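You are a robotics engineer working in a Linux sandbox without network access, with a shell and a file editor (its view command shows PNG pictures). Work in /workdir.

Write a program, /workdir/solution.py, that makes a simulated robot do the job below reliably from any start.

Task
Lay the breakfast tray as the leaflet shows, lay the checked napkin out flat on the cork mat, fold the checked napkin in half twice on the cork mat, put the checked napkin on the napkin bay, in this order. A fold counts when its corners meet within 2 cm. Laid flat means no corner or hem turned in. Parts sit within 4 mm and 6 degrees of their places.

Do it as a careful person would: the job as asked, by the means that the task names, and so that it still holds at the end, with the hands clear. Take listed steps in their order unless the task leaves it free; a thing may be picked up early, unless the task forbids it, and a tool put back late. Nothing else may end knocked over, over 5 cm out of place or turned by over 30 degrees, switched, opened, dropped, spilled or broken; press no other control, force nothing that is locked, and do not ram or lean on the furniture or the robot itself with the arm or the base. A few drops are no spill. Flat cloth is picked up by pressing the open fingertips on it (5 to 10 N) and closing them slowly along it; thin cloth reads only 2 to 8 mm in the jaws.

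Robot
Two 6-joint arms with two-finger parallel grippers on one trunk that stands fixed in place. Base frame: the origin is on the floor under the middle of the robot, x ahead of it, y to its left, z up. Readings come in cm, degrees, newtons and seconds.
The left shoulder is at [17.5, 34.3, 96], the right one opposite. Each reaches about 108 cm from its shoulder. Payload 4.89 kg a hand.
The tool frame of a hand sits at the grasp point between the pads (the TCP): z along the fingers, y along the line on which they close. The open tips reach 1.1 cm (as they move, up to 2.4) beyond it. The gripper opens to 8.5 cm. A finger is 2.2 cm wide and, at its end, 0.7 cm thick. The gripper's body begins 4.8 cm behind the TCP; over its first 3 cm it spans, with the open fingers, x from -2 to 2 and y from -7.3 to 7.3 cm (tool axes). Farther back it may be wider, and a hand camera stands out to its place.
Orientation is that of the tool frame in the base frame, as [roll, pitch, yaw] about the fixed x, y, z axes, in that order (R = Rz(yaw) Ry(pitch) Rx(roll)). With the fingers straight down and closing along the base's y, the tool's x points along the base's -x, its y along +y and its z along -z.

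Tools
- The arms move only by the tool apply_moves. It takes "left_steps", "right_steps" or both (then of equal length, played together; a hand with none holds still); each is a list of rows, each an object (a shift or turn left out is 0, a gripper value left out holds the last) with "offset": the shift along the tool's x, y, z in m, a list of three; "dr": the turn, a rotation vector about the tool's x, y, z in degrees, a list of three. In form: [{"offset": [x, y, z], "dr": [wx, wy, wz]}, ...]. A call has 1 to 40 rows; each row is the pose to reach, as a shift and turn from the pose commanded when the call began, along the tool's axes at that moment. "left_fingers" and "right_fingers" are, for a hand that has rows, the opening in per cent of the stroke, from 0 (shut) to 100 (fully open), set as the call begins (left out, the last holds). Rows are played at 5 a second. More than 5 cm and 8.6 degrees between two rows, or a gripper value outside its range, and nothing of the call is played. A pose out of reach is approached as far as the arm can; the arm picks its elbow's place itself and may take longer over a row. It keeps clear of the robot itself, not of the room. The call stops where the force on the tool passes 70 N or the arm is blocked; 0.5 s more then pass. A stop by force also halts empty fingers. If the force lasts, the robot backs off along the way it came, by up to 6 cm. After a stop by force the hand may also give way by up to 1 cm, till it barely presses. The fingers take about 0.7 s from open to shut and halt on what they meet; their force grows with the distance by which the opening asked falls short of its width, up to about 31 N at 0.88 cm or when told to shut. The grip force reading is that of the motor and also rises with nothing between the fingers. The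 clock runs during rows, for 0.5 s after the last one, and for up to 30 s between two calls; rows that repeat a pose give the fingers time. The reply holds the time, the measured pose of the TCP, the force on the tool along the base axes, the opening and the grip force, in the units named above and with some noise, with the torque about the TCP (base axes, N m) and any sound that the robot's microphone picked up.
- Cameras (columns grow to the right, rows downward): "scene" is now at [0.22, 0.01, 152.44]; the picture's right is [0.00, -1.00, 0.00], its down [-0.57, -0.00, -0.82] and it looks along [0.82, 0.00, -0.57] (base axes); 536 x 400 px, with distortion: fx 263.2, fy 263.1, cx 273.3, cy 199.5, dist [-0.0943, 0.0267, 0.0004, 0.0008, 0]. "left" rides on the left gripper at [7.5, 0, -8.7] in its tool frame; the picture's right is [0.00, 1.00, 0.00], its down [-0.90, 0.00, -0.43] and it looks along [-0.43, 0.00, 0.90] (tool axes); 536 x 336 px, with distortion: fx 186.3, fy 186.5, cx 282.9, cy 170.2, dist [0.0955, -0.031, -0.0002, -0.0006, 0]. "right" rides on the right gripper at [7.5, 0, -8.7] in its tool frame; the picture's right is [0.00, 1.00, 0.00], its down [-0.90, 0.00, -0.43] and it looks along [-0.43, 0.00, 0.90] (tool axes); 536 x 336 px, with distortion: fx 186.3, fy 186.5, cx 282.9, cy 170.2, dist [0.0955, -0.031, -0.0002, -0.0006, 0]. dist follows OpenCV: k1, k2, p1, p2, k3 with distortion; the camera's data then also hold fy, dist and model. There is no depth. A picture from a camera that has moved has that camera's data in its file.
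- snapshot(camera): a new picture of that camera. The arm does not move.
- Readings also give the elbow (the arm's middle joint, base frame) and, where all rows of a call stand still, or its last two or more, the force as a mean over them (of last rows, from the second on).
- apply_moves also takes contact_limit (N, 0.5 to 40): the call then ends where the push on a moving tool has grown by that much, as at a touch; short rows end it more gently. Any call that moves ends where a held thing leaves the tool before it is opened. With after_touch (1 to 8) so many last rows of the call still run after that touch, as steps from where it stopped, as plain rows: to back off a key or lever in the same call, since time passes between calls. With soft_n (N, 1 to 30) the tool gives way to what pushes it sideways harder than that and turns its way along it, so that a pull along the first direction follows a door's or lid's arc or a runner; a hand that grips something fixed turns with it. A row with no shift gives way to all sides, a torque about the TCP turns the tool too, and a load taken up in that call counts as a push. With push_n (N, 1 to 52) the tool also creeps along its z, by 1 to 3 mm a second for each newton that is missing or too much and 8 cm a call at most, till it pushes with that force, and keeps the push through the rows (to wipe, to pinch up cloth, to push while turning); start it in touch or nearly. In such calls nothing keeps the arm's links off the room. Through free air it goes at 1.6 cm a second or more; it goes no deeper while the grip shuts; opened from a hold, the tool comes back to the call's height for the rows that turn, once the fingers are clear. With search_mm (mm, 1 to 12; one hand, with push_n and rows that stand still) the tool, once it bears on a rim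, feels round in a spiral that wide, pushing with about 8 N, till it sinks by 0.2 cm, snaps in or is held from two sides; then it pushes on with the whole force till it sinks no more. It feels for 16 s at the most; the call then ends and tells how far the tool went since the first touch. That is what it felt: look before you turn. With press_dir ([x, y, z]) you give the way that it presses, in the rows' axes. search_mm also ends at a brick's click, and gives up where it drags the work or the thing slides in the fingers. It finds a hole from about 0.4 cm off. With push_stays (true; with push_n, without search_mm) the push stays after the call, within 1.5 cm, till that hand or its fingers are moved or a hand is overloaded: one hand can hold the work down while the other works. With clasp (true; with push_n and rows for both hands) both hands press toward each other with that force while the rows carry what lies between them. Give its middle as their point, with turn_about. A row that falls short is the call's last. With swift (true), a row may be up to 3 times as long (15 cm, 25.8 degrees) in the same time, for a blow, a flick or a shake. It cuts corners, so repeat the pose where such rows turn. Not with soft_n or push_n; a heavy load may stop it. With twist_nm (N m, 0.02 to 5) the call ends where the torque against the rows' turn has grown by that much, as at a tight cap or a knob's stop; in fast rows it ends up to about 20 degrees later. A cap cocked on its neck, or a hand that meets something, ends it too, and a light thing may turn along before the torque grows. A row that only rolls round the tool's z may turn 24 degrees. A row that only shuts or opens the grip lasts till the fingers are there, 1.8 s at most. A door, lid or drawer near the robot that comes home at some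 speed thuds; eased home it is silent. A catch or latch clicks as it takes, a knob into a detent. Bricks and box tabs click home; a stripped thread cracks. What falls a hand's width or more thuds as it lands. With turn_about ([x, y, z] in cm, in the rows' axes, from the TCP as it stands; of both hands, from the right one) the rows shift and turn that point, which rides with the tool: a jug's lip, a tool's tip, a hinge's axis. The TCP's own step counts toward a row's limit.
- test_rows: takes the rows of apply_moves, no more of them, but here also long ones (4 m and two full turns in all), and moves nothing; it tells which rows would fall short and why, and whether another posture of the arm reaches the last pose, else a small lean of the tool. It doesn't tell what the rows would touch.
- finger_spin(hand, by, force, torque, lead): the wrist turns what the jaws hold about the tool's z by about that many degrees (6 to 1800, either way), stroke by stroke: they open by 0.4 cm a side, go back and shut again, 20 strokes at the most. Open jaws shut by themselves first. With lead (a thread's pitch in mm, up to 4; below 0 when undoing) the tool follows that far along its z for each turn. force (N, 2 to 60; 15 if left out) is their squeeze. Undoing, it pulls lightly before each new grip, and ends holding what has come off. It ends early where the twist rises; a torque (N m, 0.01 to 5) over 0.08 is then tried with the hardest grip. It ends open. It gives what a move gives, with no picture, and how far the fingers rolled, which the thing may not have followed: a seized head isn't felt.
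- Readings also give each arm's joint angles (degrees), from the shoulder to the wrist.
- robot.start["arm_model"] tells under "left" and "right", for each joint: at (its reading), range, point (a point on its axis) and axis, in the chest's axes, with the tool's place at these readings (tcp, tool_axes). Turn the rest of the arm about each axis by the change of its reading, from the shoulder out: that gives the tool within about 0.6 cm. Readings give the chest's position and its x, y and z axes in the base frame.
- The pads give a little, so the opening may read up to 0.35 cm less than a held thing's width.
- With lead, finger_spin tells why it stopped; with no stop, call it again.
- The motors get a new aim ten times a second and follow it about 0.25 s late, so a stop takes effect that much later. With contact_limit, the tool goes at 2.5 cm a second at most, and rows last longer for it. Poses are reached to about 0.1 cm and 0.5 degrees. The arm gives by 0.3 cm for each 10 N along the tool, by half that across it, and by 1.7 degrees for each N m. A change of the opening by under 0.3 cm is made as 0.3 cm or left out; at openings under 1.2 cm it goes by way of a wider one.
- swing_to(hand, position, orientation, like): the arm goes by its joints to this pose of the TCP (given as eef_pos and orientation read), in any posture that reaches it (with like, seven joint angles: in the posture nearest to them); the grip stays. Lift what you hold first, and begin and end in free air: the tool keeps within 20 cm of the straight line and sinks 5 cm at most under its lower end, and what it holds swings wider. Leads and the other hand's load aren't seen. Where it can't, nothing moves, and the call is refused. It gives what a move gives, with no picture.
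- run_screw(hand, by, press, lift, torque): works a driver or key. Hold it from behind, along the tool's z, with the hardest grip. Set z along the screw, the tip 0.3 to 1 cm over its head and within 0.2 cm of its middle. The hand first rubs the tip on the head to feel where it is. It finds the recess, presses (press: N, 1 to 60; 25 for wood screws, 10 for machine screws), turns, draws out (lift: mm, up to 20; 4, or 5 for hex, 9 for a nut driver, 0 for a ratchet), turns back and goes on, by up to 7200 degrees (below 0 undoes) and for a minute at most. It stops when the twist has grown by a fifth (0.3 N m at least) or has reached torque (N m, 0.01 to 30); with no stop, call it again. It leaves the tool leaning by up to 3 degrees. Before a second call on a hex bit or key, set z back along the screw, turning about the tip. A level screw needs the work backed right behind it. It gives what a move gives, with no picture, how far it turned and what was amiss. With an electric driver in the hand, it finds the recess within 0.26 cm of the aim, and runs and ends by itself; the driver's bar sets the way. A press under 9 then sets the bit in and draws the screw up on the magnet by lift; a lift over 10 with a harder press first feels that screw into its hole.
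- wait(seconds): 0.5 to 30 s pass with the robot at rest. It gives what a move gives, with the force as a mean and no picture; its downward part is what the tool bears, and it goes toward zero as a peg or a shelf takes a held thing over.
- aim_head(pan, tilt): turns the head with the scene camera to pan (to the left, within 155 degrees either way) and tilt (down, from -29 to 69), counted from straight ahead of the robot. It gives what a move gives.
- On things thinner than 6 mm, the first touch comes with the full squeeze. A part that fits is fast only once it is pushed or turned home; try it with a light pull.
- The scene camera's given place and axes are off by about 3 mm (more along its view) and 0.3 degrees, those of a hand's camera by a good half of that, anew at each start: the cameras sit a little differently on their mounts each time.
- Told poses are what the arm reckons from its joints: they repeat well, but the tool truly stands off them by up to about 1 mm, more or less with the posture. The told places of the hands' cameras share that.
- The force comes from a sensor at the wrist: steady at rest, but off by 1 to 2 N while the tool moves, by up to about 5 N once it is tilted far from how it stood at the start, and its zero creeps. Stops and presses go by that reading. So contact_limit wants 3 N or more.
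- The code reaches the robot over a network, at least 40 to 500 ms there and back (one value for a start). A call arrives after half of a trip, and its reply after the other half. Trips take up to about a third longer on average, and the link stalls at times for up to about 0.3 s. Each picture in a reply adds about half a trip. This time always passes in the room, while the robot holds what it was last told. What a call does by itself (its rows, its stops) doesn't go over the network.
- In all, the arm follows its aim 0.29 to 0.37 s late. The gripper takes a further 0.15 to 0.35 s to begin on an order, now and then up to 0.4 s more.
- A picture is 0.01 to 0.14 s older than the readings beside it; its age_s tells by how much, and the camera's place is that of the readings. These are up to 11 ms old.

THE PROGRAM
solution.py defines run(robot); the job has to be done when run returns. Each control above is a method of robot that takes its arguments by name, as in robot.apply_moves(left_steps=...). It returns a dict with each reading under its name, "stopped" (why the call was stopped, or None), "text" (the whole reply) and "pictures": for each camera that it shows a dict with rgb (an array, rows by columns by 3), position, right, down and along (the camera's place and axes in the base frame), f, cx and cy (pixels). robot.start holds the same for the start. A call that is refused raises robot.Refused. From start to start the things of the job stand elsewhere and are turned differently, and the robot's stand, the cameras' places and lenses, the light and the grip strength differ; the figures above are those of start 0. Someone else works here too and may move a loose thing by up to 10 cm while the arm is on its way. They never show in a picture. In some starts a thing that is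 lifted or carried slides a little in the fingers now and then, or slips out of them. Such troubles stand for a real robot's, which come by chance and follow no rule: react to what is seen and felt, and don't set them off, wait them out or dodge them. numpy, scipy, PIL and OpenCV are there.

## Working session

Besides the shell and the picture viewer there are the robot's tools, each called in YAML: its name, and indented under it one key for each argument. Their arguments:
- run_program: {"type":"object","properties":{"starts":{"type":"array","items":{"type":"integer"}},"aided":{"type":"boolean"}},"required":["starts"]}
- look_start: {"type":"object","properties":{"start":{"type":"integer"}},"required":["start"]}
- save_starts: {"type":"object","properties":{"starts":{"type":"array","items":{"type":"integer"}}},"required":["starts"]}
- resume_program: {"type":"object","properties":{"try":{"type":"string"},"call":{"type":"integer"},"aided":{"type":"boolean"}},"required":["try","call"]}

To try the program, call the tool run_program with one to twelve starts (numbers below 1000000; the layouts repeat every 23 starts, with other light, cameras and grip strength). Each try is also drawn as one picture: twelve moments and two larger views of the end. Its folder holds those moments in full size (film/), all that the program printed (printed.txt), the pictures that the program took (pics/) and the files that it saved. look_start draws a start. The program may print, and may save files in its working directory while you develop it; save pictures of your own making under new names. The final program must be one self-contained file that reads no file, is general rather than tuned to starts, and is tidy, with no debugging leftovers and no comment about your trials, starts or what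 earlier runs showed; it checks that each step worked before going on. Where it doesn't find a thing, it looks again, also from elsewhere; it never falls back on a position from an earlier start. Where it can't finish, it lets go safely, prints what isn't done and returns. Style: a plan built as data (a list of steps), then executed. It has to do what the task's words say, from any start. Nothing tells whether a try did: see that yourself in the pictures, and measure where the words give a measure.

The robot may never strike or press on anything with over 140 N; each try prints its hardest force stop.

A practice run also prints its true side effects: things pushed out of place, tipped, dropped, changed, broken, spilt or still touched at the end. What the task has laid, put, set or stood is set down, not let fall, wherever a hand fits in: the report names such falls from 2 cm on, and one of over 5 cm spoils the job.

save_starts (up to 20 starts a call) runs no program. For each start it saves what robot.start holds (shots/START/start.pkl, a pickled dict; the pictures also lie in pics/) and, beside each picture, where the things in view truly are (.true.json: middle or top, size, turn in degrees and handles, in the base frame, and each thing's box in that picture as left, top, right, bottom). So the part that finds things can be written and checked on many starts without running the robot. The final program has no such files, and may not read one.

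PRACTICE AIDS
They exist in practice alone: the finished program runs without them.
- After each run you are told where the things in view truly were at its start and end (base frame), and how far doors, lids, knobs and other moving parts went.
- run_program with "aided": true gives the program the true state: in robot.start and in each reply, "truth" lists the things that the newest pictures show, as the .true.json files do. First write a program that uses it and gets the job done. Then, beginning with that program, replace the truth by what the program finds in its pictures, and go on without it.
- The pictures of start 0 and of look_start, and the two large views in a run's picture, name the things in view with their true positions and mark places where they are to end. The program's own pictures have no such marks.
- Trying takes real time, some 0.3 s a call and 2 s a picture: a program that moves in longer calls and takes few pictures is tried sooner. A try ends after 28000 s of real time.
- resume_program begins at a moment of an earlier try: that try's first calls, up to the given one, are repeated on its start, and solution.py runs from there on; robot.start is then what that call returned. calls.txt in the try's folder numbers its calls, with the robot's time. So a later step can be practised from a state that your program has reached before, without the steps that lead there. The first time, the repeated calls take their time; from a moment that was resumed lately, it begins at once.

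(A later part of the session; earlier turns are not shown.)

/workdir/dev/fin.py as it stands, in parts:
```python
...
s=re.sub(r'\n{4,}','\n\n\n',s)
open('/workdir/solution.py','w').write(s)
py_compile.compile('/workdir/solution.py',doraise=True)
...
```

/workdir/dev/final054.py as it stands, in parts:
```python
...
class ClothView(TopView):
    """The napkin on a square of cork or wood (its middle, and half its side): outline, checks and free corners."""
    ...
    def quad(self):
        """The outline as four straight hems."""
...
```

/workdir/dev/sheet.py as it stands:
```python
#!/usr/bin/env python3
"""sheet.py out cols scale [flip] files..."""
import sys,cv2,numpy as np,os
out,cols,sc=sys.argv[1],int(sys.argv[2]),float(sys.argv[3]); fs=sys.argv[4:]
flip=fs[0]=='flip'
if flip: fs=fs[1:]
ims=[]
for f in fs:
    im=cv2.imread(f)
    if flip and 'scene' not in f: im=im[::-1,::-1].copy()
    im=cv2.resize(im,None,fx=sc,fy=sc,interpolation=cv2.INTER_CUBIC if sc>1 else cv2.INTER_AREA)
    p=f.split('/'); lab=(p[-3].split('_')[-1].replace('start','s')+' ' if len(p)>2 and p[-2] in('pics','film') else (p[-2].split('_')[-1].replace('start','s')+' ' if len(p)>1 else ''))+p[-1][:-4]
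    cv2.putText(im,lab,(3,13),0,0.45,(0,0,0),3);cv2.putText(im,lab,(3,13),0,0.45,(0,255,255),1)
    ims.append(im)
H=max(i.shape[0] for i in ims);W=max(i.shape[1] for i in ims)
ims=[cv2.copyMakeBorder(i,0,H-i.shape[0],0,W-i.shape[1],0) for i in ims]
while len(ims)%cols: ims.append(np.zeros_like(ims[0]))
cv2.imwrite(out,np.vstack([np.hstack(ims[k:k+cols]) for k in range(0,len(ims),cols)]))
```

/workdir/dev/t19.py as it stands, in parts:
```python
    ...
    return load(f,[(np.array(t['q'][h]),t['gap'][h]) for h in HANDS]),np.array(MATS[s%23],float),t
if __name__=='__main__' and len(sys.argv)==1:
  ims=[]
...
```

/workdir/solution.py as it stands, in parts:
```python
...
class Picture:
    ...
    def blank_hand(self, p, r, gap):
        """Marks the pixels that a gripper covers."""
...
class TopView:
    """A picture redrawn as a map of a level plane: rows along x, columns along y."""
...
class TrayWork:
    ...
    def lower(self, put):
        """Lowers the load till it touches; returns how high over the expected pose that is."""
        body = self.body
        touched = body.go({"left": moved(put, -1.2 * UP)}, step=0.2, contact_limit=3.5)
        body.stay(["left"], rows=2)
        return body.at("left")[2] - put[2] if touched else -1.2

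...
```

View /workdir/runs/054_start1003/film.png

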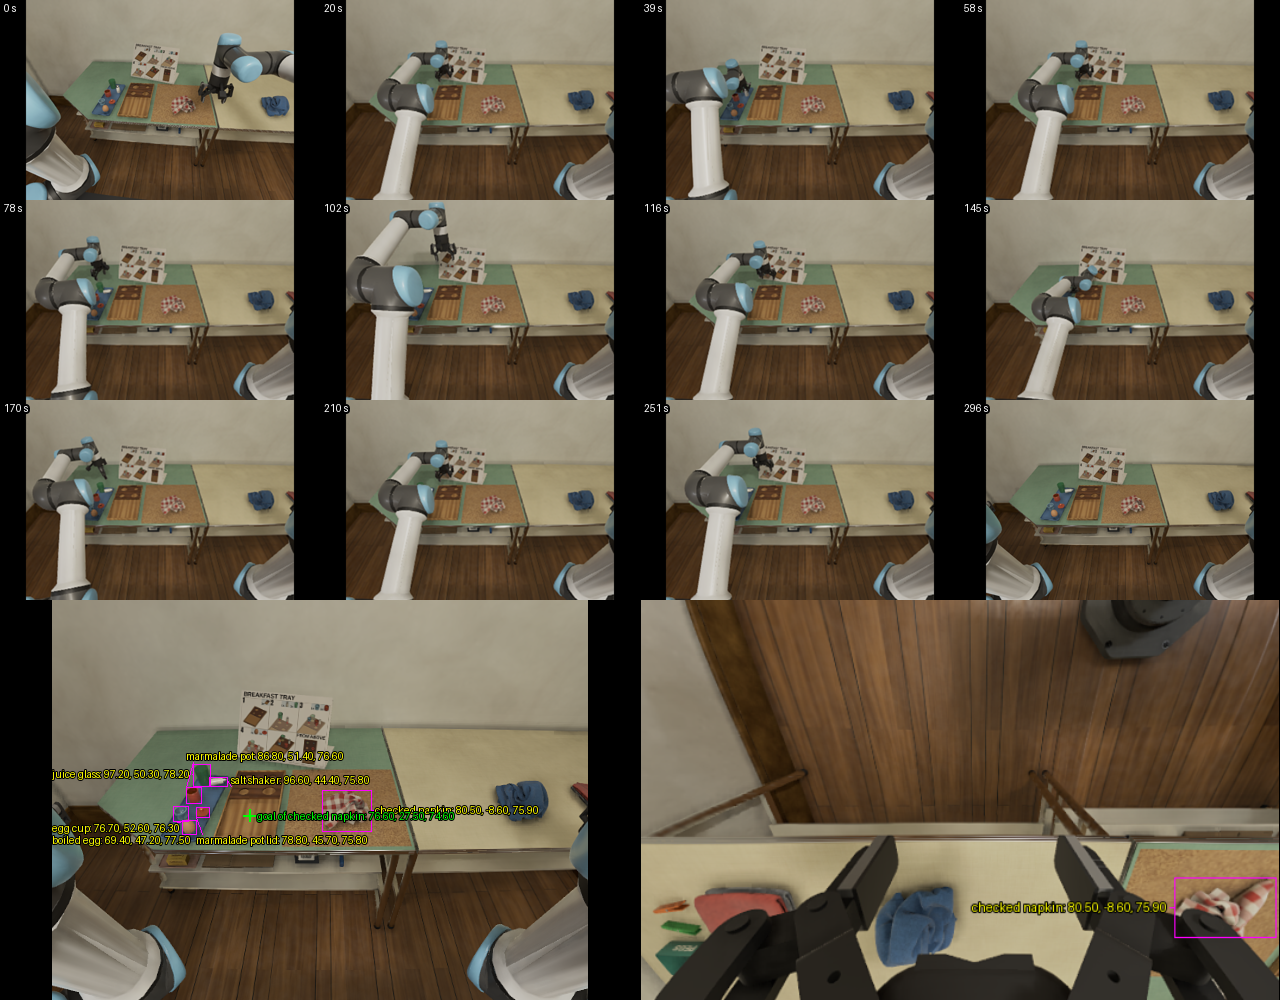

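```bash
cd /workdir; ls runs/054_start1003/pics/*.png | xargs -n1 basename | tr '\n' ' '; cat dev/pk.py
```

```text
000_left.png 000_right.png 000_scene.png 003_scene.png 005_left.png 008_left.png 010_left.png 013_left.png 015_left.png 018_left.png 020_left.png 024_left.png 032_left.png 035_left.png 037_left.png 040_left.png 042_left.png 045_left.png 047_left.png 050_left.png 053_left.png 056_left.png 060_left.png 065_left.png 067_left.png 070_left.png 072_left.png 075_left.png 077_left.png 080_left.png 082_left.png 085_left.png 092_left.png 095_left.png 097_left.png 099_left.png 102_left.png 104_left.png 107_left.png 109_left.png 112_left.png 119_left.png 121_left.png 123_left.png 126_left.png 128_left.png 130_left.png 132_left.png 135_left.png 137_left.png 144_left.png 147_left.png 149_left.png 151_left.png 153_left.png 156_left.png 158_left.png 160_left.png 163_left.png """pk.py out cols scale run:tagregex ... : hand pictures by tag / negative index"""
import sys,json,glob,re,subprocess
fs=[]
for a in sys.argv[4:]:
    d,pat=a.split(':'); d='/workdir/runs/'+d
    T=json.load(open(d+'/truths.json')); P=sorted(glob.glob(d+'/pics/*.png'))
    P=P[-len(T):] if len(P)>=len(T) else P
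    if re.match(r'^[-0-9,]+$',pat): fs+=[P[int(i)] for i in pat.split(',')]
    elif pat[0]=='c' and pat[1].isdigit(): fs+=[p for p,t in zip(P,T) if t['n'] in map(int,pat[1:].split(','))]
    else: fs+=[p for p,t in zip(P,T) if re.search(pat,t.get('tag','')+' '+t['cam'])]
subprocess.run(['python3','/workdir/dev/sheet.py',*sys.argv[1:4],'flip',*fs])
```

```bash
cd /workdir; P=runs/054_start1003/pics; python3 dev/sheet.py /tmp/a.png 3 0.9 flip $P/024_left.png $P/047_left.png $P/050_left.png $P/053_left.png $P/056_left.png $P/060_left.png $P/080_left.png $P/085_left.png $P/163_left.png; cat dev/ex.py dev/dv.py dev/full.sh; ls dev
```

```text
import time, json, builtins, traceback
_LOG=open('log.txt','w')
_B=[None]
def log(*a):
    a=[np.round(x,2).tolist() if isinstance(x,(np.ndarray,float,np.floating)) else x for x in a]
    builtins.print(f"[{_B[0].last.get('t')} c{_B[0].n}]" if _B[0] else '',*a,file=_LOG,flush=True)
TRUTHS=[]
_init=Body.__init__
def init_log(self,robot):
    _init(self,robot); _B[0]=self; self.n=0; self.T={t['name']:t for t in robot.start.get('truth') or []}
Body.__init__=init_log
_call=Body.call
def call_log(self,c,**a):
    self.n+=1
    _call(self,c,**a)
    self.T.update({t['name']:t for t in self.last.get('truth') or []})
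    if c!='snapshot' and self.last['stopped']: log('   stop:',self.last['stopped'][:110])
Body.call=call_log
_snap=Body.snap
def snap_log(self,cam):
    p=_snap(self,cam)
    TRUTHS.append(dict(cam=cam,n=self.n,t=self.last.get('t'),truth=self.last.get('truth'),gap={h:self.gap(h) for h in HANDS},q={h:self.at(h).tolist() for h in HANDS}))
    json.dump(TRUTHS,open('truths.json','w'))
    return p
Body.snap=snap_log
_go=Body.go
def go_log(self,ways,*a,**k):
    r=_go(self,ways,*a,**k)
    if r=='the arm fell short': log('   SHORT',{h:(np.atleast_2d(w)[-1].round(1).tolist(),self.at(h).round(1).tolist()) for h,w in ways.items()},[l for l in self.last['text'].split('\n') if ':' not in l[:26]][:2])
    return r
Body.go=go_log
def rep(tag,hs=HANDS):
    b=_B[0]; n=b.T.get('checked napkin')
    s=' | '.join(f"{h[0]} {b.at(h).round(1).tolist()} F{b.last[h+'_ft_force']} g{b.gap(h)}/{b.last[h+'_grip_force']}".replace(', ',',') for h in hs)
    log(f"{tag}: {s}", str(n['own_corners']).replace(' ','')+f" {n['lies_open']}" if n else '')
def shots(tag,hs=HANDS):
    b=_B[0]
    for h in hs: b.snap(h); TRUTHS[-1]['tag']=tag
    rep(tag,hs)

import os,re
RUN_NO,START_NO=map(int,re.search(r'(\d+)_start(\d+)',os.getcwd()).groups())
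def truth_corners(b): return np.array(b.T['checked napkin']['own_corners']) if 'checked napkin' in b.T else np.zeros((4,3))
def misfit(b):
    c=truth_corners(b); d=c[:,None]-c[None]
    return f"planar {length(d[...,:2]).max():.1f} 3d {length(d).max():.1f}"
def dev_first(i): return i
def dev_setup(b,t,w):
    global FRESH_STARTS
    FRESH_STARTS=1
    c0=b.call
    def call(c,**a):
        if b.last.get('t',0)>CAP and not OUT: OUT.append(1); log('OUT OF TIME'); raise Cut()
        return c0(c,**a)
    b.call=call
CAP=900; OUT=[]
class Cut(BaseException): pass
#!/bin/bash
cd /workdir/dev; ./mk.sh base.py vis.py see.py ex.py dv.py table.py tray.py cloth.py fold.py plan.py dw.py
base.py
base_old.py
bk050_cloth.py
bk050_fold.py
bk050_plan.py
bk050_see.py
bk050_tray.py
bk050_vis.py
bk052_base.py
bk052_cloth.py
bk052_fold.py
bk052_plan.py
bk052_see.py
bk052_table.py
bk052_tray.py
bk052_vis.py
cb.py
cloth.py
cloth_old.py
cloth_old2.py
cloth_old3.py
cloth_old4.py
dv.py
dw.py
e1.py
e10.py
e11.py
e12.py
e13.py
e14.py
e15.py
e16.py
e17.py
e18.py
e19.py
e2.py
e20.py
e21.py
e22.py
e23.py
e24.py
e25.py
e26.py
e27.py
e28.py
e29.py
e3.py
e30.py
e31.py
e32.py
e33.py
e4.py
e40.py
e5.py
e6.py
e7.py
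e8.py
e9.py
ex.py
f1.py
fin.py
final054.py
fl.py
fold.py
fold_old.py
fold_old2.py
fold_old3.py
fold_old4.py
fold_old5.py
fold_old6.py
fold_old7.py
full.sh
kin.py
lg.sh
mk.sh
pk.py
plan.py
rel.py
rel2.py
see.py
see_old.py
see_old2.py
setup.py
sheet.py
sm.sh
t1.py
t10.py
t11.py
t12.py
t12b.py
t13.py
t14.py
t15.py
t16.py
t17.py
t18.py
t19.py
t2.py
t20.py
t21.py
t22.py
t23.py
t24.py
t3.py
t4.py
t5.py
t6.py
t7.py
t8.py
t9.py
table.py
table_old.py
tray.py
tray_old.py
tray_old2.py
ut.py
viewrun.py
vis.py
x1.py
x2.py
zoom.py
```

View /tmp/a.png

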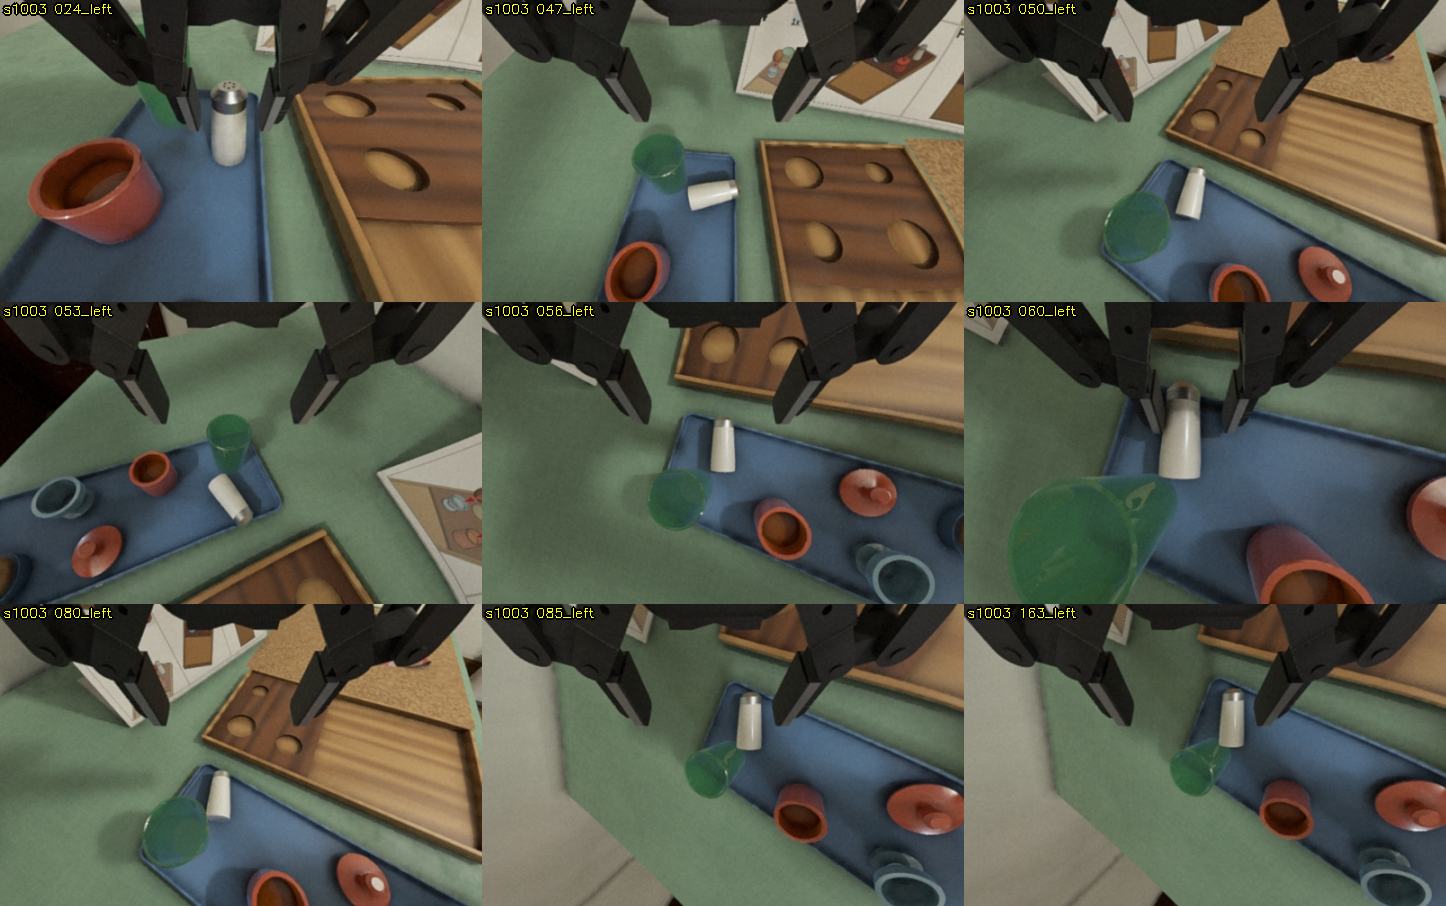

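```bash
cd /workdir; D=runs/054_start1002; ls $D/pics/*.png | xargs -n1 basename | sed 's/.png//;s/_left/L/;s/_right/R/' | tr '\n' ' '; cat dev/sheet.py; cat $D/printed.txt; cat $D/pics/$(ls $D/pics | grep json | tail -1)
```

```text
000L 000R 000_scene 003_scene 005L 008L 010L 013L 015L 018L 020L 025L 036L 038L 042L 054L 056L 060L 071L 074L 077L 088L 090L 094L 104L 106L 110L 119L 127R 129R 132R 142L 148L 163R 167L 168R 184R 187R 196L 210R 213R 222L 238R 241R 250L 255L 270R 274R 280R 289L 297R 306L 311L 325R 328L 336L 338L 347L 349R 357R 364R 372R 379R 381R 384L 385R 393R 406R 410L 411R 424R 428L 429R 443R 446L 447R 461R 464L 465R 480R 483L 484R 499R 502L 503R 517R 520L 521R 534R 537L 538R 553R 556L 557R 564L 577R 580L 581R 595R 599L 600R 613R 616L 623L 625L 633L 640L 642R 645L 646R 653R 667R 670R 678L 683L 697R 700R 708L 722R 726R 735L 748R 752R 760L 774R 777R 785L #!/usr/bin/env python3
"""sheet.py out cols scale [flip] files..."""
import sys,cv2,numpy as np,os
out,cols,sc=sys.argv[1],int(sys.argv[2]),float(sys.argv[3]); fs=sys.argv[4:]
flip=fs[0]=='flip'
if flip: fs=fs[1:]
ims=[]
for f in fs:
    im=cv2.imread(f)
    if flip and 'scene' not in f: im=im[::-1,::-1].copy()
    im=cv2.resize(im,None,fx=sc,fy=sc,interpolation=cv2.INTER_CUBIC if sc>1 else cv2.INTER_AREA)
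    p=f.split('/'); lab=(p[-3].split('_')[-1].replace('start','s')+' ' if len(p)>2 and p[-2] in('pics','film') else (p[-2].split('_')[-1].replace('start','s')+' ' if len(p)>1 else ''))+p[-1][:-4]
    cv2.putText(im,lab,(3,13),0,0.45,(0,0,0),3);cv2.putText(im,lab,(3,13),0,0.45,(0,255,255),1)
    ims.append(im)
H=max(i.shape[0] for i in ims);W=max(i.shape[1] for i in ims)
ims=[cv2.copyMakeBorder(i,0,H-i.shape[0],0,W-i.shape[1],0) for i in ims]
while len(ims)%cols: ims.append(np.zeros_like(ims[0]))
cv2.imwrite(out,np.vstack([np.hstack(ims[k:k+cols]) for k in range(0,len(ims),cols)]))
laying the napkin out anew: the napkin is not in the fingers
laying the napkin out anew: the napkin is not in the fingers
lay the napkin out flat: the napkin does not come to lie flat
lay the napkin out flat: the napkin does not come to lie flat
Not done: lay the napkin out flat; fold the napkin in half; turn the folded napkin; fold the napkin in half again; look where the tray stands; put the napkin on the napkin bay; check the napkin in the bay
{"position": [72.44, 1.78, 106.85], "right": [0.3676, 0.9299, -0.003], "down": [0.8661, -0.3413, 0.3651], "along": [0.3386, -0.1368, -0.931], "f": 186.3, "cx": 282.9, "cy": 170.2, "fy": 186.5, "dist": [0.0955, -0.031, -0.0002, -0.0006, 0], "model": "radial", "age_s": 0.077}
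```

View /workdir/runs/054_start1002/film.png

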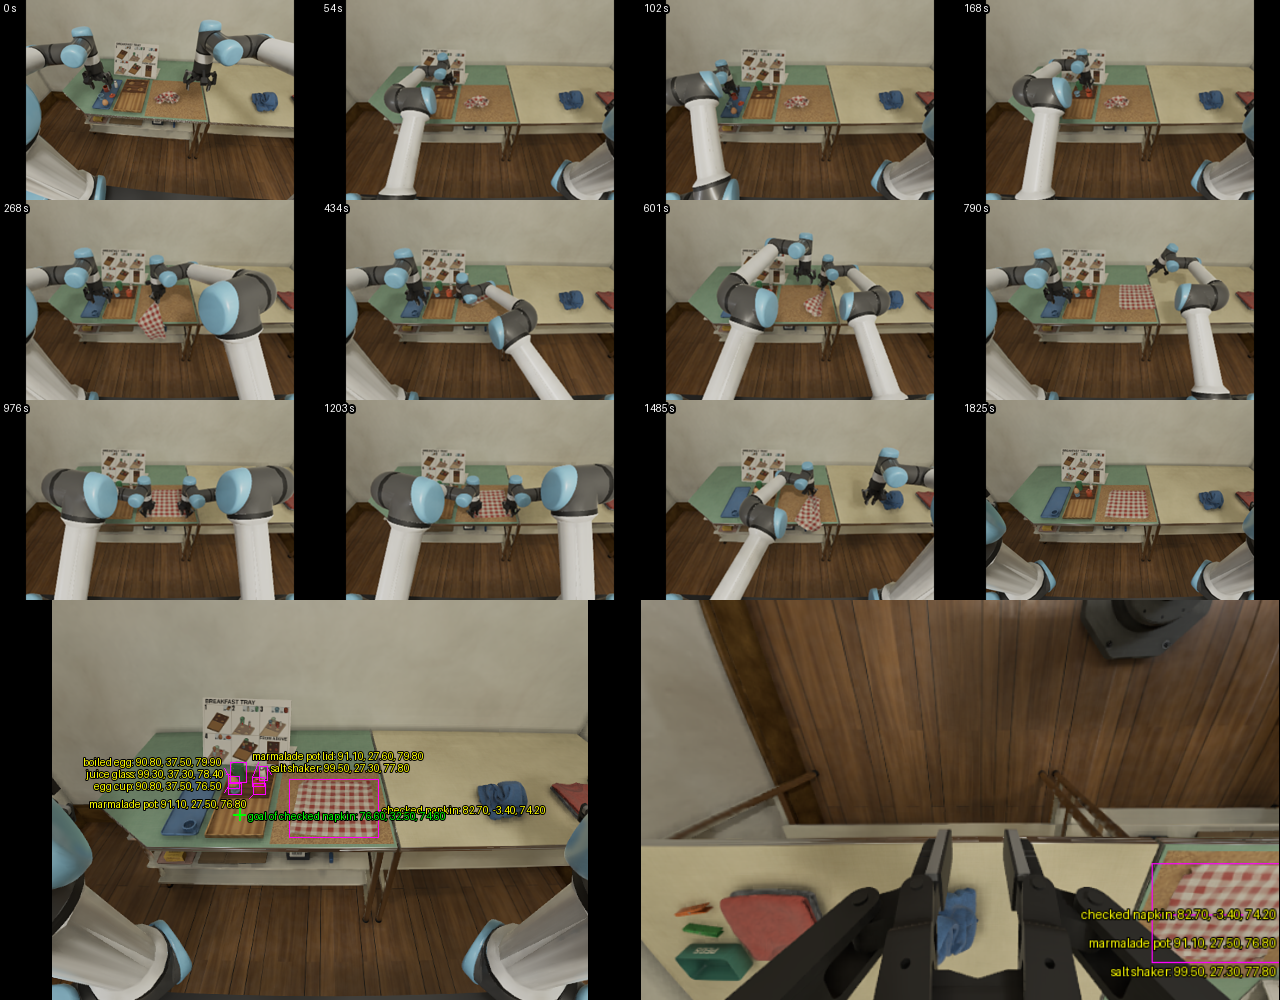

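```bash
cd /workdir/dev; cat > tv.py <<'E'
"""tv.py out cols px run_start mx my half pics... : top views (x up, y left) of saved pictures"""
import sys,json,glob,cv2,numpy as np
sys.path.insert(0,'/workdir')
import importlib.util
sp=importlib.util.spec_from_file_location('S','/workdir/solution.py'); S=importlib.util.module_from_spec(sp); sys.modules['S']=S; sp.loader.exec_module(S)
def load(d,n):
    f=glob.glob(f'/workdir/runs/{d}/pics/{int(n):03d}_[lr]*.png') if not n[-1] in 'LR' else glob.glob(f'/workdir/runs/{d}/pics/{int(n[:-1]):03d}_{n[-1].lower()}*.png')
    f=f[0]; j=json.load(open(f[:-4]+'.json')); j['rgb']=cv2.imread(f)[...,::-1]
    pic=S.Picture(j)
    # tool frame from the camera
    C=np.array([[0,1,0],[-0.902,0,-0.431],[-0.431,0,0.902]])
    r=pic.R.T@C; p=pic.pos-r@S.CAMERA
    pic.blank_hand(p,r,8.5)
    return pic,f
if __name__=='__main__':
    out,cols,px,d=sys.argv[1],int(sys.argv[2]),int(sys.argv[3]),sys.argv[4]; m=np.array(list(map(float,sys.argv[5:7]))); half=float(sys.argv[7])
    ims=[]
    for n in sys.argv[8:]:
        pic,f=load(d,n)
        v=S.TopView(pic,m,half,74.1,2*half/px)
        im=np.ascontiguousarray(v.rgb[:px,:px][::-1,::-1,::-1])
        lab=f.split('/')[-1][:-4]
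        cv2.putText(im,lab,(3,13),0,0.45,(0,0,0),3);cv2.putText(im,lab,(3,13),0,0.45,(0,255,255),1)
        ims.append(im)
    while len(ims)%cols: ims.append(np.zeros_like(ims[0]))
    cv2.imwrite(out,np.vstack([np.hstack(ims[k:k+cols]) for k in range(0,len(ims),cols)]))
E
python3 tv.py /tmp/a.png 7 220 054_start1002 85 -2 24 127 129 142 148 163 167 184 187 196 210 213 222 238 241 250 255 270 274 280 289 297 306 311 325 328 336 338 347 349 357 364 372 379 381 393 406 410 424 428 443 446 461
```

```text
(no output)
```

View /tmp/a.png

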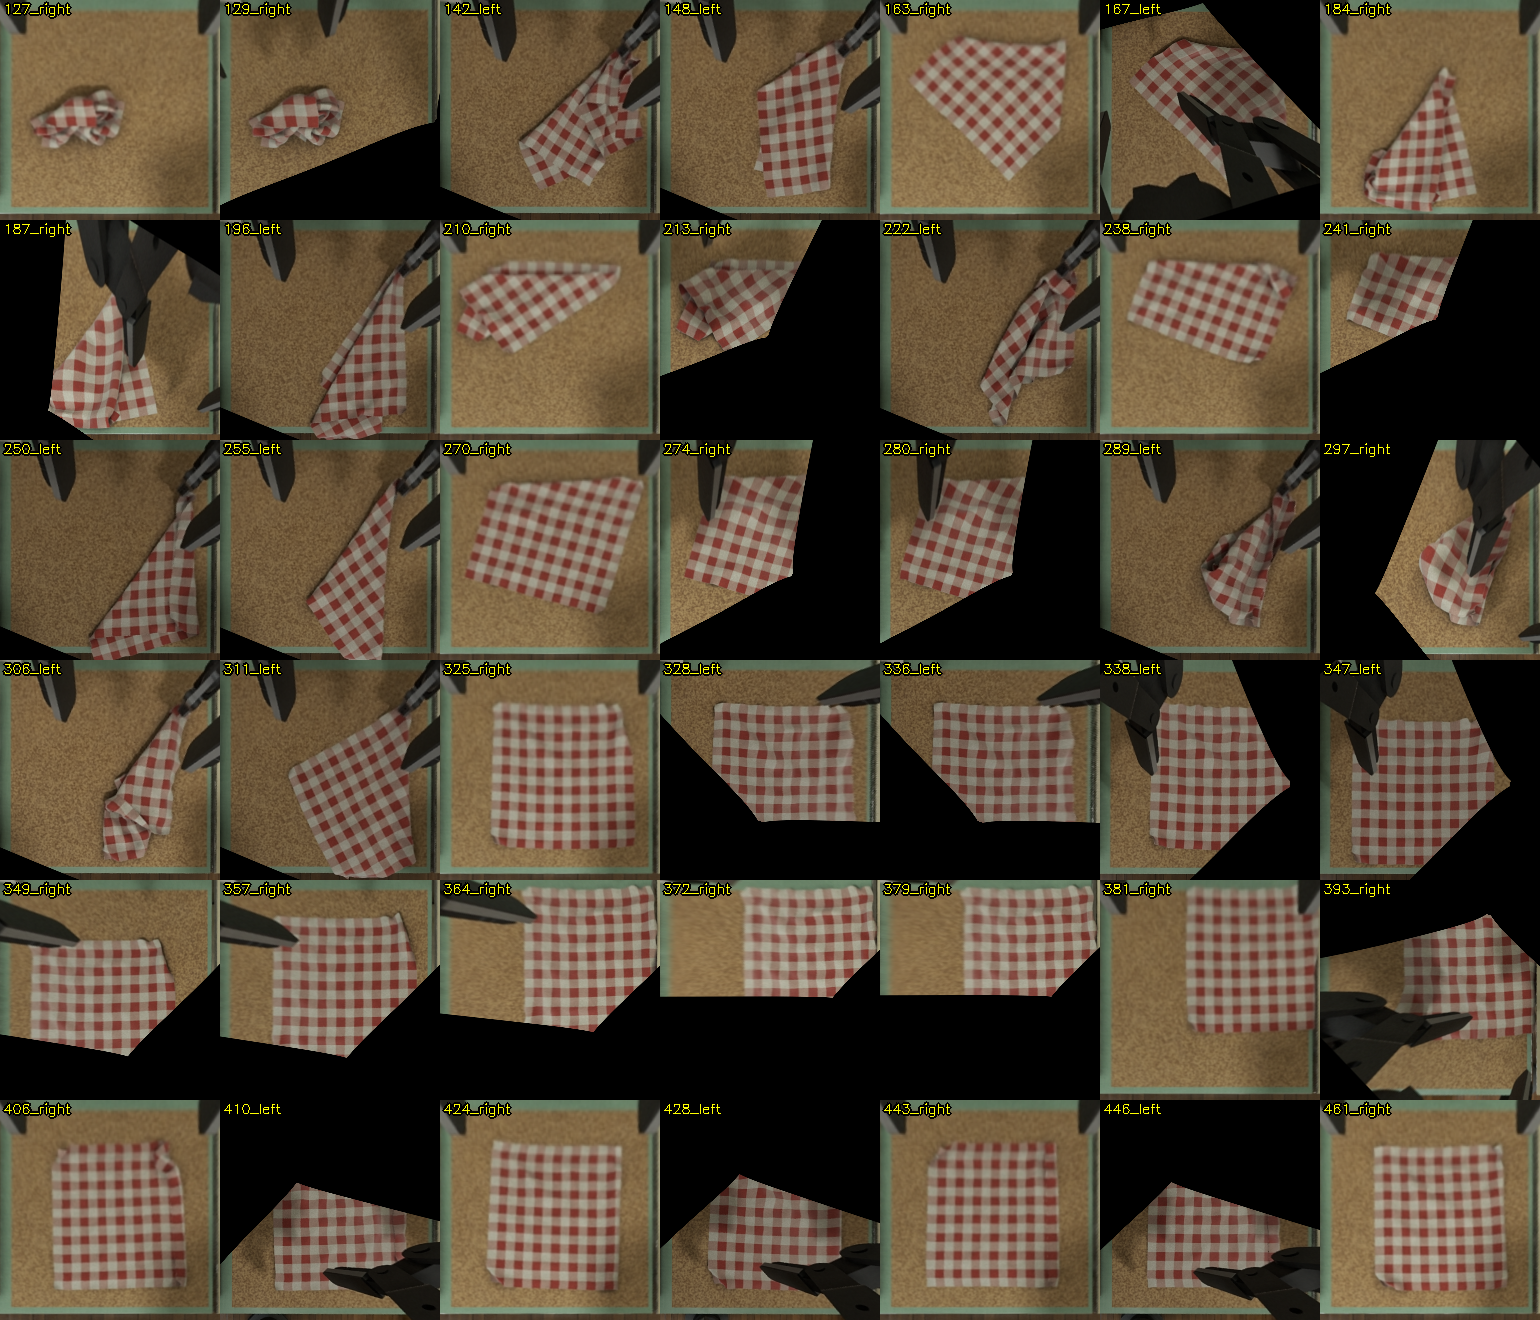

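```bash
cd /workdir/dev; cat > q1.py <<'E'
import sys; from tv import *
d=sys.argv[1]; m=np.array(list(map(float,sys.argv[2:4])))
for n in sys.argv[4:]:
    pic,f=load(d,n); v=S.ClothView(pic,m)
    s=f'{n} area {v.area/S.NAPKIN**2:.3f}'
    if v.area>600:
        q=v.quad(); s+=f' sides {q.sides.round(1)} short {q.short.round(1)} max {np.abs(q.tips-m).max():.1f}'
    print(s)
E
python3 q1.py 054_start1002 85 -2 325 381 406 424 443 461 480 499 517 534 553 577 595 613 642 667 697 722 748 774; python3 tv.py /tmp/a.png 6 256 054_start1002 85 -2 22 480 499 517 534 553 564 577 595 613 616 623 625 633 640 642 653 667 678 697 708 722 748 774 785
```

```text
325 area 0.959 sides [29.6 31.1 31.5 30.9] short [0.2 1.4 0.9 1.6] max 18.6
381 area 0.776 sides [26.9 30.4 27.5 29.6] short [0.  1.4 1.4 3.1] max 22.7
406 area 0.897 sides [28.1 31.1 28.8 31.4] short [1.4 0.4 0.3 2.4] max 17.6
424 area 0.907 sides [28.  30.9 28.7 31.2] short [-0.2  1.8  0.3  0. ] max 17.6
443 area 0.901 sides [27.9 30.9 29.1 31.2] short [2.1 0.2 0.6 0.4] max 16.9
461 area 0.900 sides [27.9 30.9 28.5 31.2] short [-0.   2.2  0.6  0.1] max 17.7
480 area 0.897 sides [28.  30.8 28.9 31.4] short [2.3 0.4 0.6 1.8] max 17.1
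499 area 0.882 sides [27.6 30.3 28.8 30.6] short [-0.1  2.2  0.9  0.2] max 17.2
517 area 0.888 sides [27.1 31.  29.  31.1] short [ 2.3  0.6  0.9 -0.7] max 16.7
534 area 0.900 sides [28.5 31.  28.5 30.4] short [-0.1  2.2 -0.1  0.7] max 18.1
553 area 0.901 sides [28.  31.1 29.  31.3] short [2.3 0.4 0.7 1.8] max 17.5
577 area 0.905 sides [28.8 31.2 28.2 30.7] short [0.2 2.1 0.7 0.9] max 17.8
595 area 0.890 sides [28.1 31.9 28.7 29.9] short [2.4 0.4 0.6 1.3] max 17.0
613 area 0.958 sides [30.1 30.  31.6 31.2] short [0.  2.2 0.2 1.6] max 18.6
642 area 0.949 sides [30.8 31.1 30.8 30.8] short [-0.   2.5  0.3  1.6] max 24.2
667 area 0.421
697 area 0.762 sides [31.2 29.1 30.4 29.1] short [8.8 1.8 0.  1.6] max 27.1
722 area 0.524
748 area 0.515
774 area 0.527
```

View /tmp/a.png

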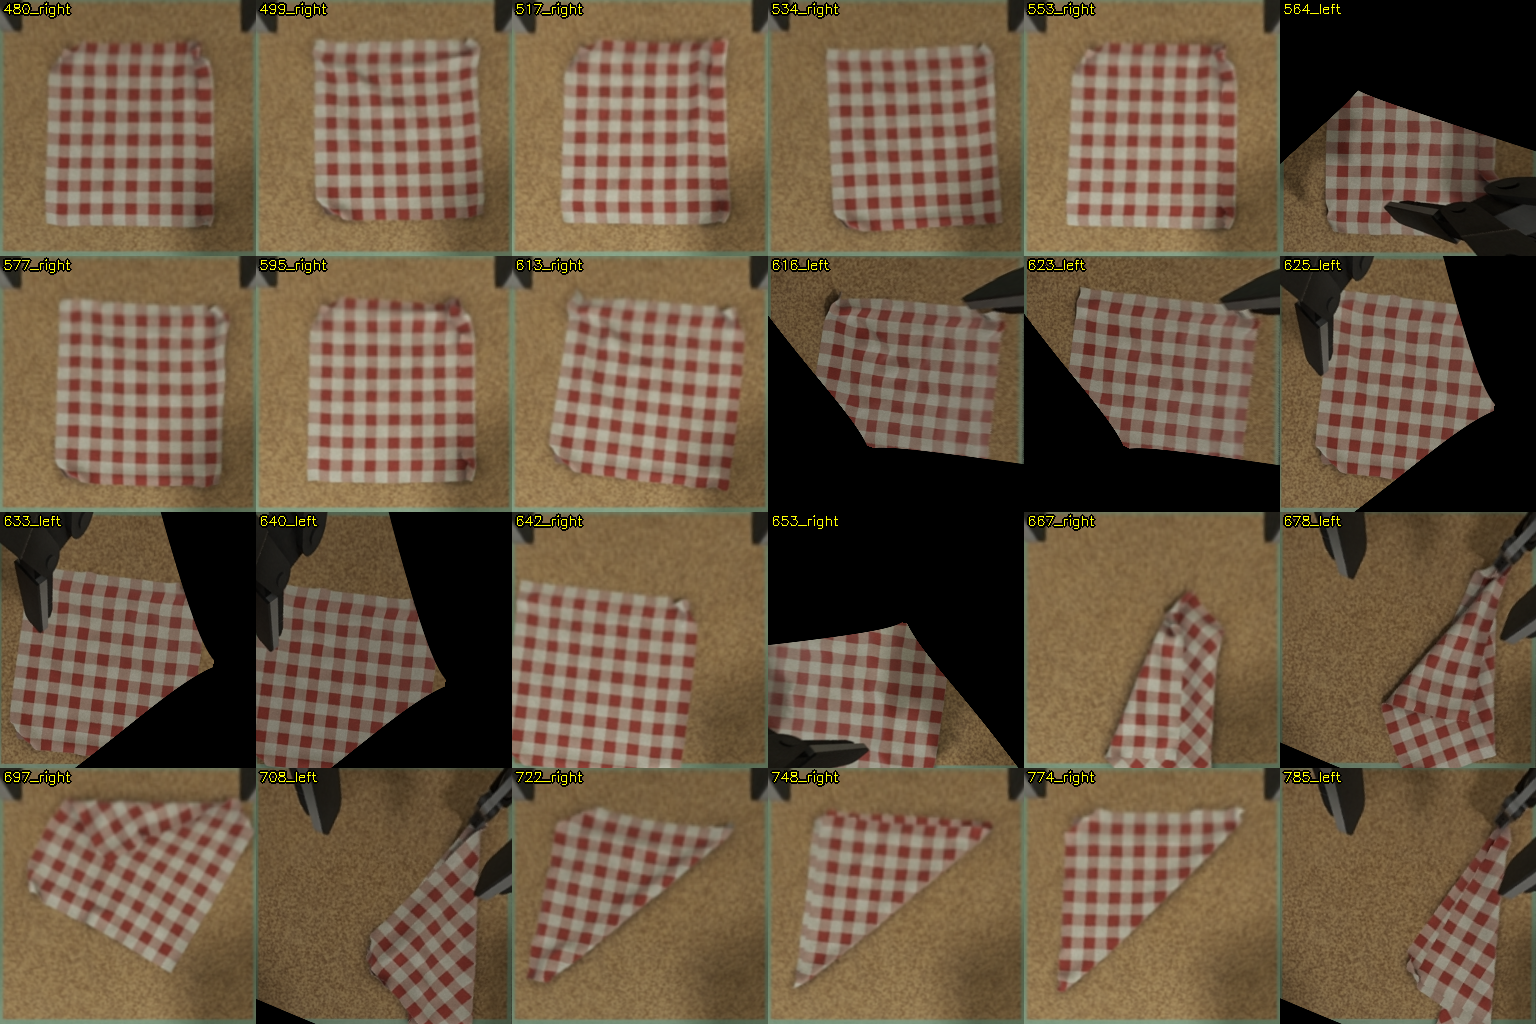

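```bash
cd /workdir/dev; for s in 1000 1005 1010; do ls ../runs/054_start$s/pics/*.png | xargs -n1 basename | sed 's/.png//;s/_left/L/;s/_right/R/' | tr '\n' ' ' | cut -d' ' -f26- ; echo; done
for s in 1000 1001 1004 1005 1006 1007 1008 1009 1010 1011; do ls ../runs/054_start$s/pics/*.png | tail -1; done > /tmp/l.txt; cat > /tmp/z.py <<'E'
import sys; sys.path.insert(0,'/workdir/dev')
from tv import *
M={1000:(85,-12),1001:(85,-12),1004:(90,-12),1005:(85,-7),1006:(85,-7),1007:(85,3),1008:(85,-17),1009:(85,-7),1010:(85,-17),1011:(85,-2)}
ims=[]
for f in open('/tmp/l.txt').read().split():
    s=int(f.split('start')[1][:4]); pic,_=load(f'054_start{s}',f.split('/')[-1][:3])
    v=S.TopView(pic,np.array(M[s])+[-8.4,34.5],11,75.1,22/300); im=np.ascontiguousarray(v.rgb[:300,:300][::-1,::-1,::-1]); cv2.putText(im,str(s),(3,13),0,0.5,(0,255,255),1); ims.append(im)
cv2.imwrite('/tmp/a.png',np.vstack([np.hstack(ims[:5]),np.hstack(ims[5:])]))
E
python3 /tmp/z.py
```

```text
096L 099L 102L 112L 115L 118L 127L 135R 137R 140R 149L 158R 168L 184R 187L 188R 204R 207L 215L 217L 219R 227R 229R 232L 236L 237R 251L 260L 268L 277L 285L 298L 307L 320L 328L 340L 342R 345R 354L 359L 368R 376L 391R 394R 403L 418R 421L 422R 437R 440L 447L 454L 457R 461L 462R 476R 479L 487L 489L 491R 493R 500R 503L 507L 508R 521L 529L 538L 546L 554L 563L 564R 570L 574L 582L 594L 

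104L 107L 117L 124R 126R 130R 139L 148R 157L 173R 176R 185L 194R 203L 218R 222L 229L 231L 234R 241R 243R 247L 250L 251R 265L 274L 282L 291L 292R 299L 303L 311L 323L 

104L 107L 117L 124R 126R 129R 139L 148R 157L 173R 176R 185L 201R 204L 215L 217L 219R 227R 234R 236R 240L 243R 246L 252R 255L 256R 271R 274L 284L 286L 289R 291R 298R 301L 305L 306R 320L 330L 339L 348L 349R 355L 359L 367L 379L 
```

View /tmp/a.png

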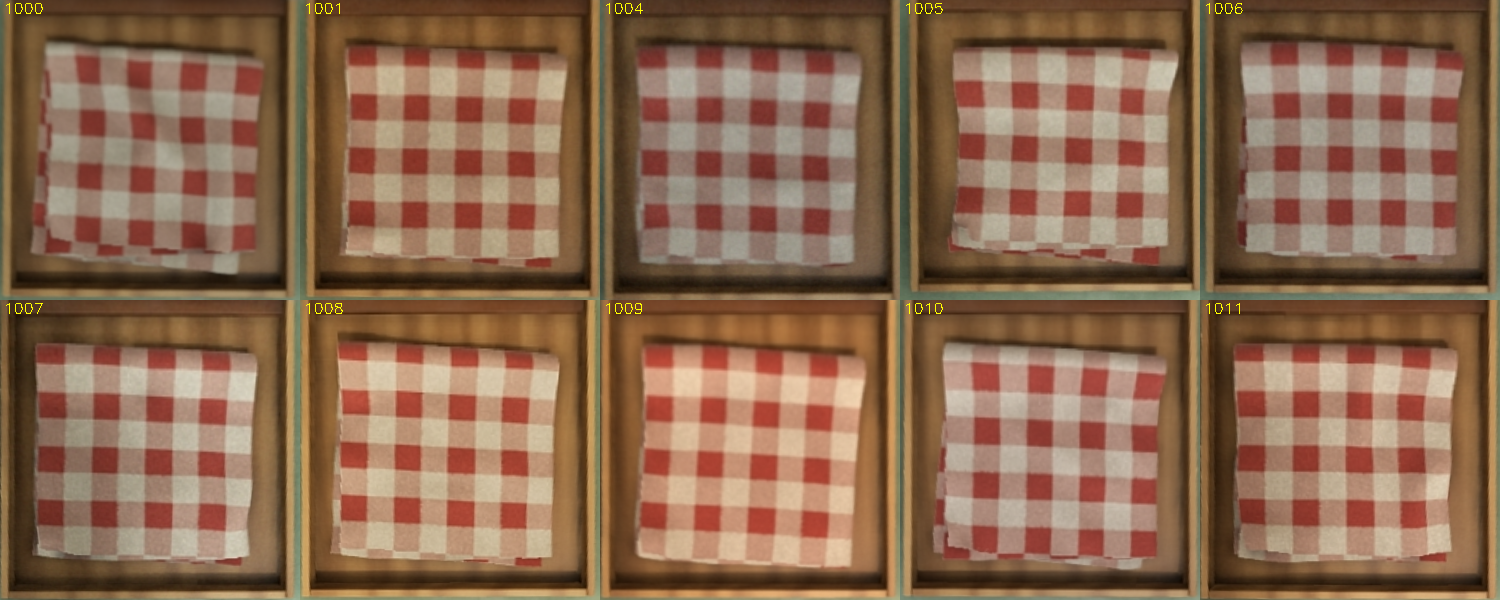

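```bash
cd /workdir/dev; P=../runs/054_start1005/pics; python3 sheet.py /tmp/a.png 3 0.95 flip $P/222_left.png $P/229_left.png $P/231_left.png $P/241_right.png $P/243_right.png $P/247_left.png $P/265_left.png $P/274_left.png $P/282_left.png $P/303_left.png $P/311_left.png $P/323_left.png
```

```text
(no output)
```

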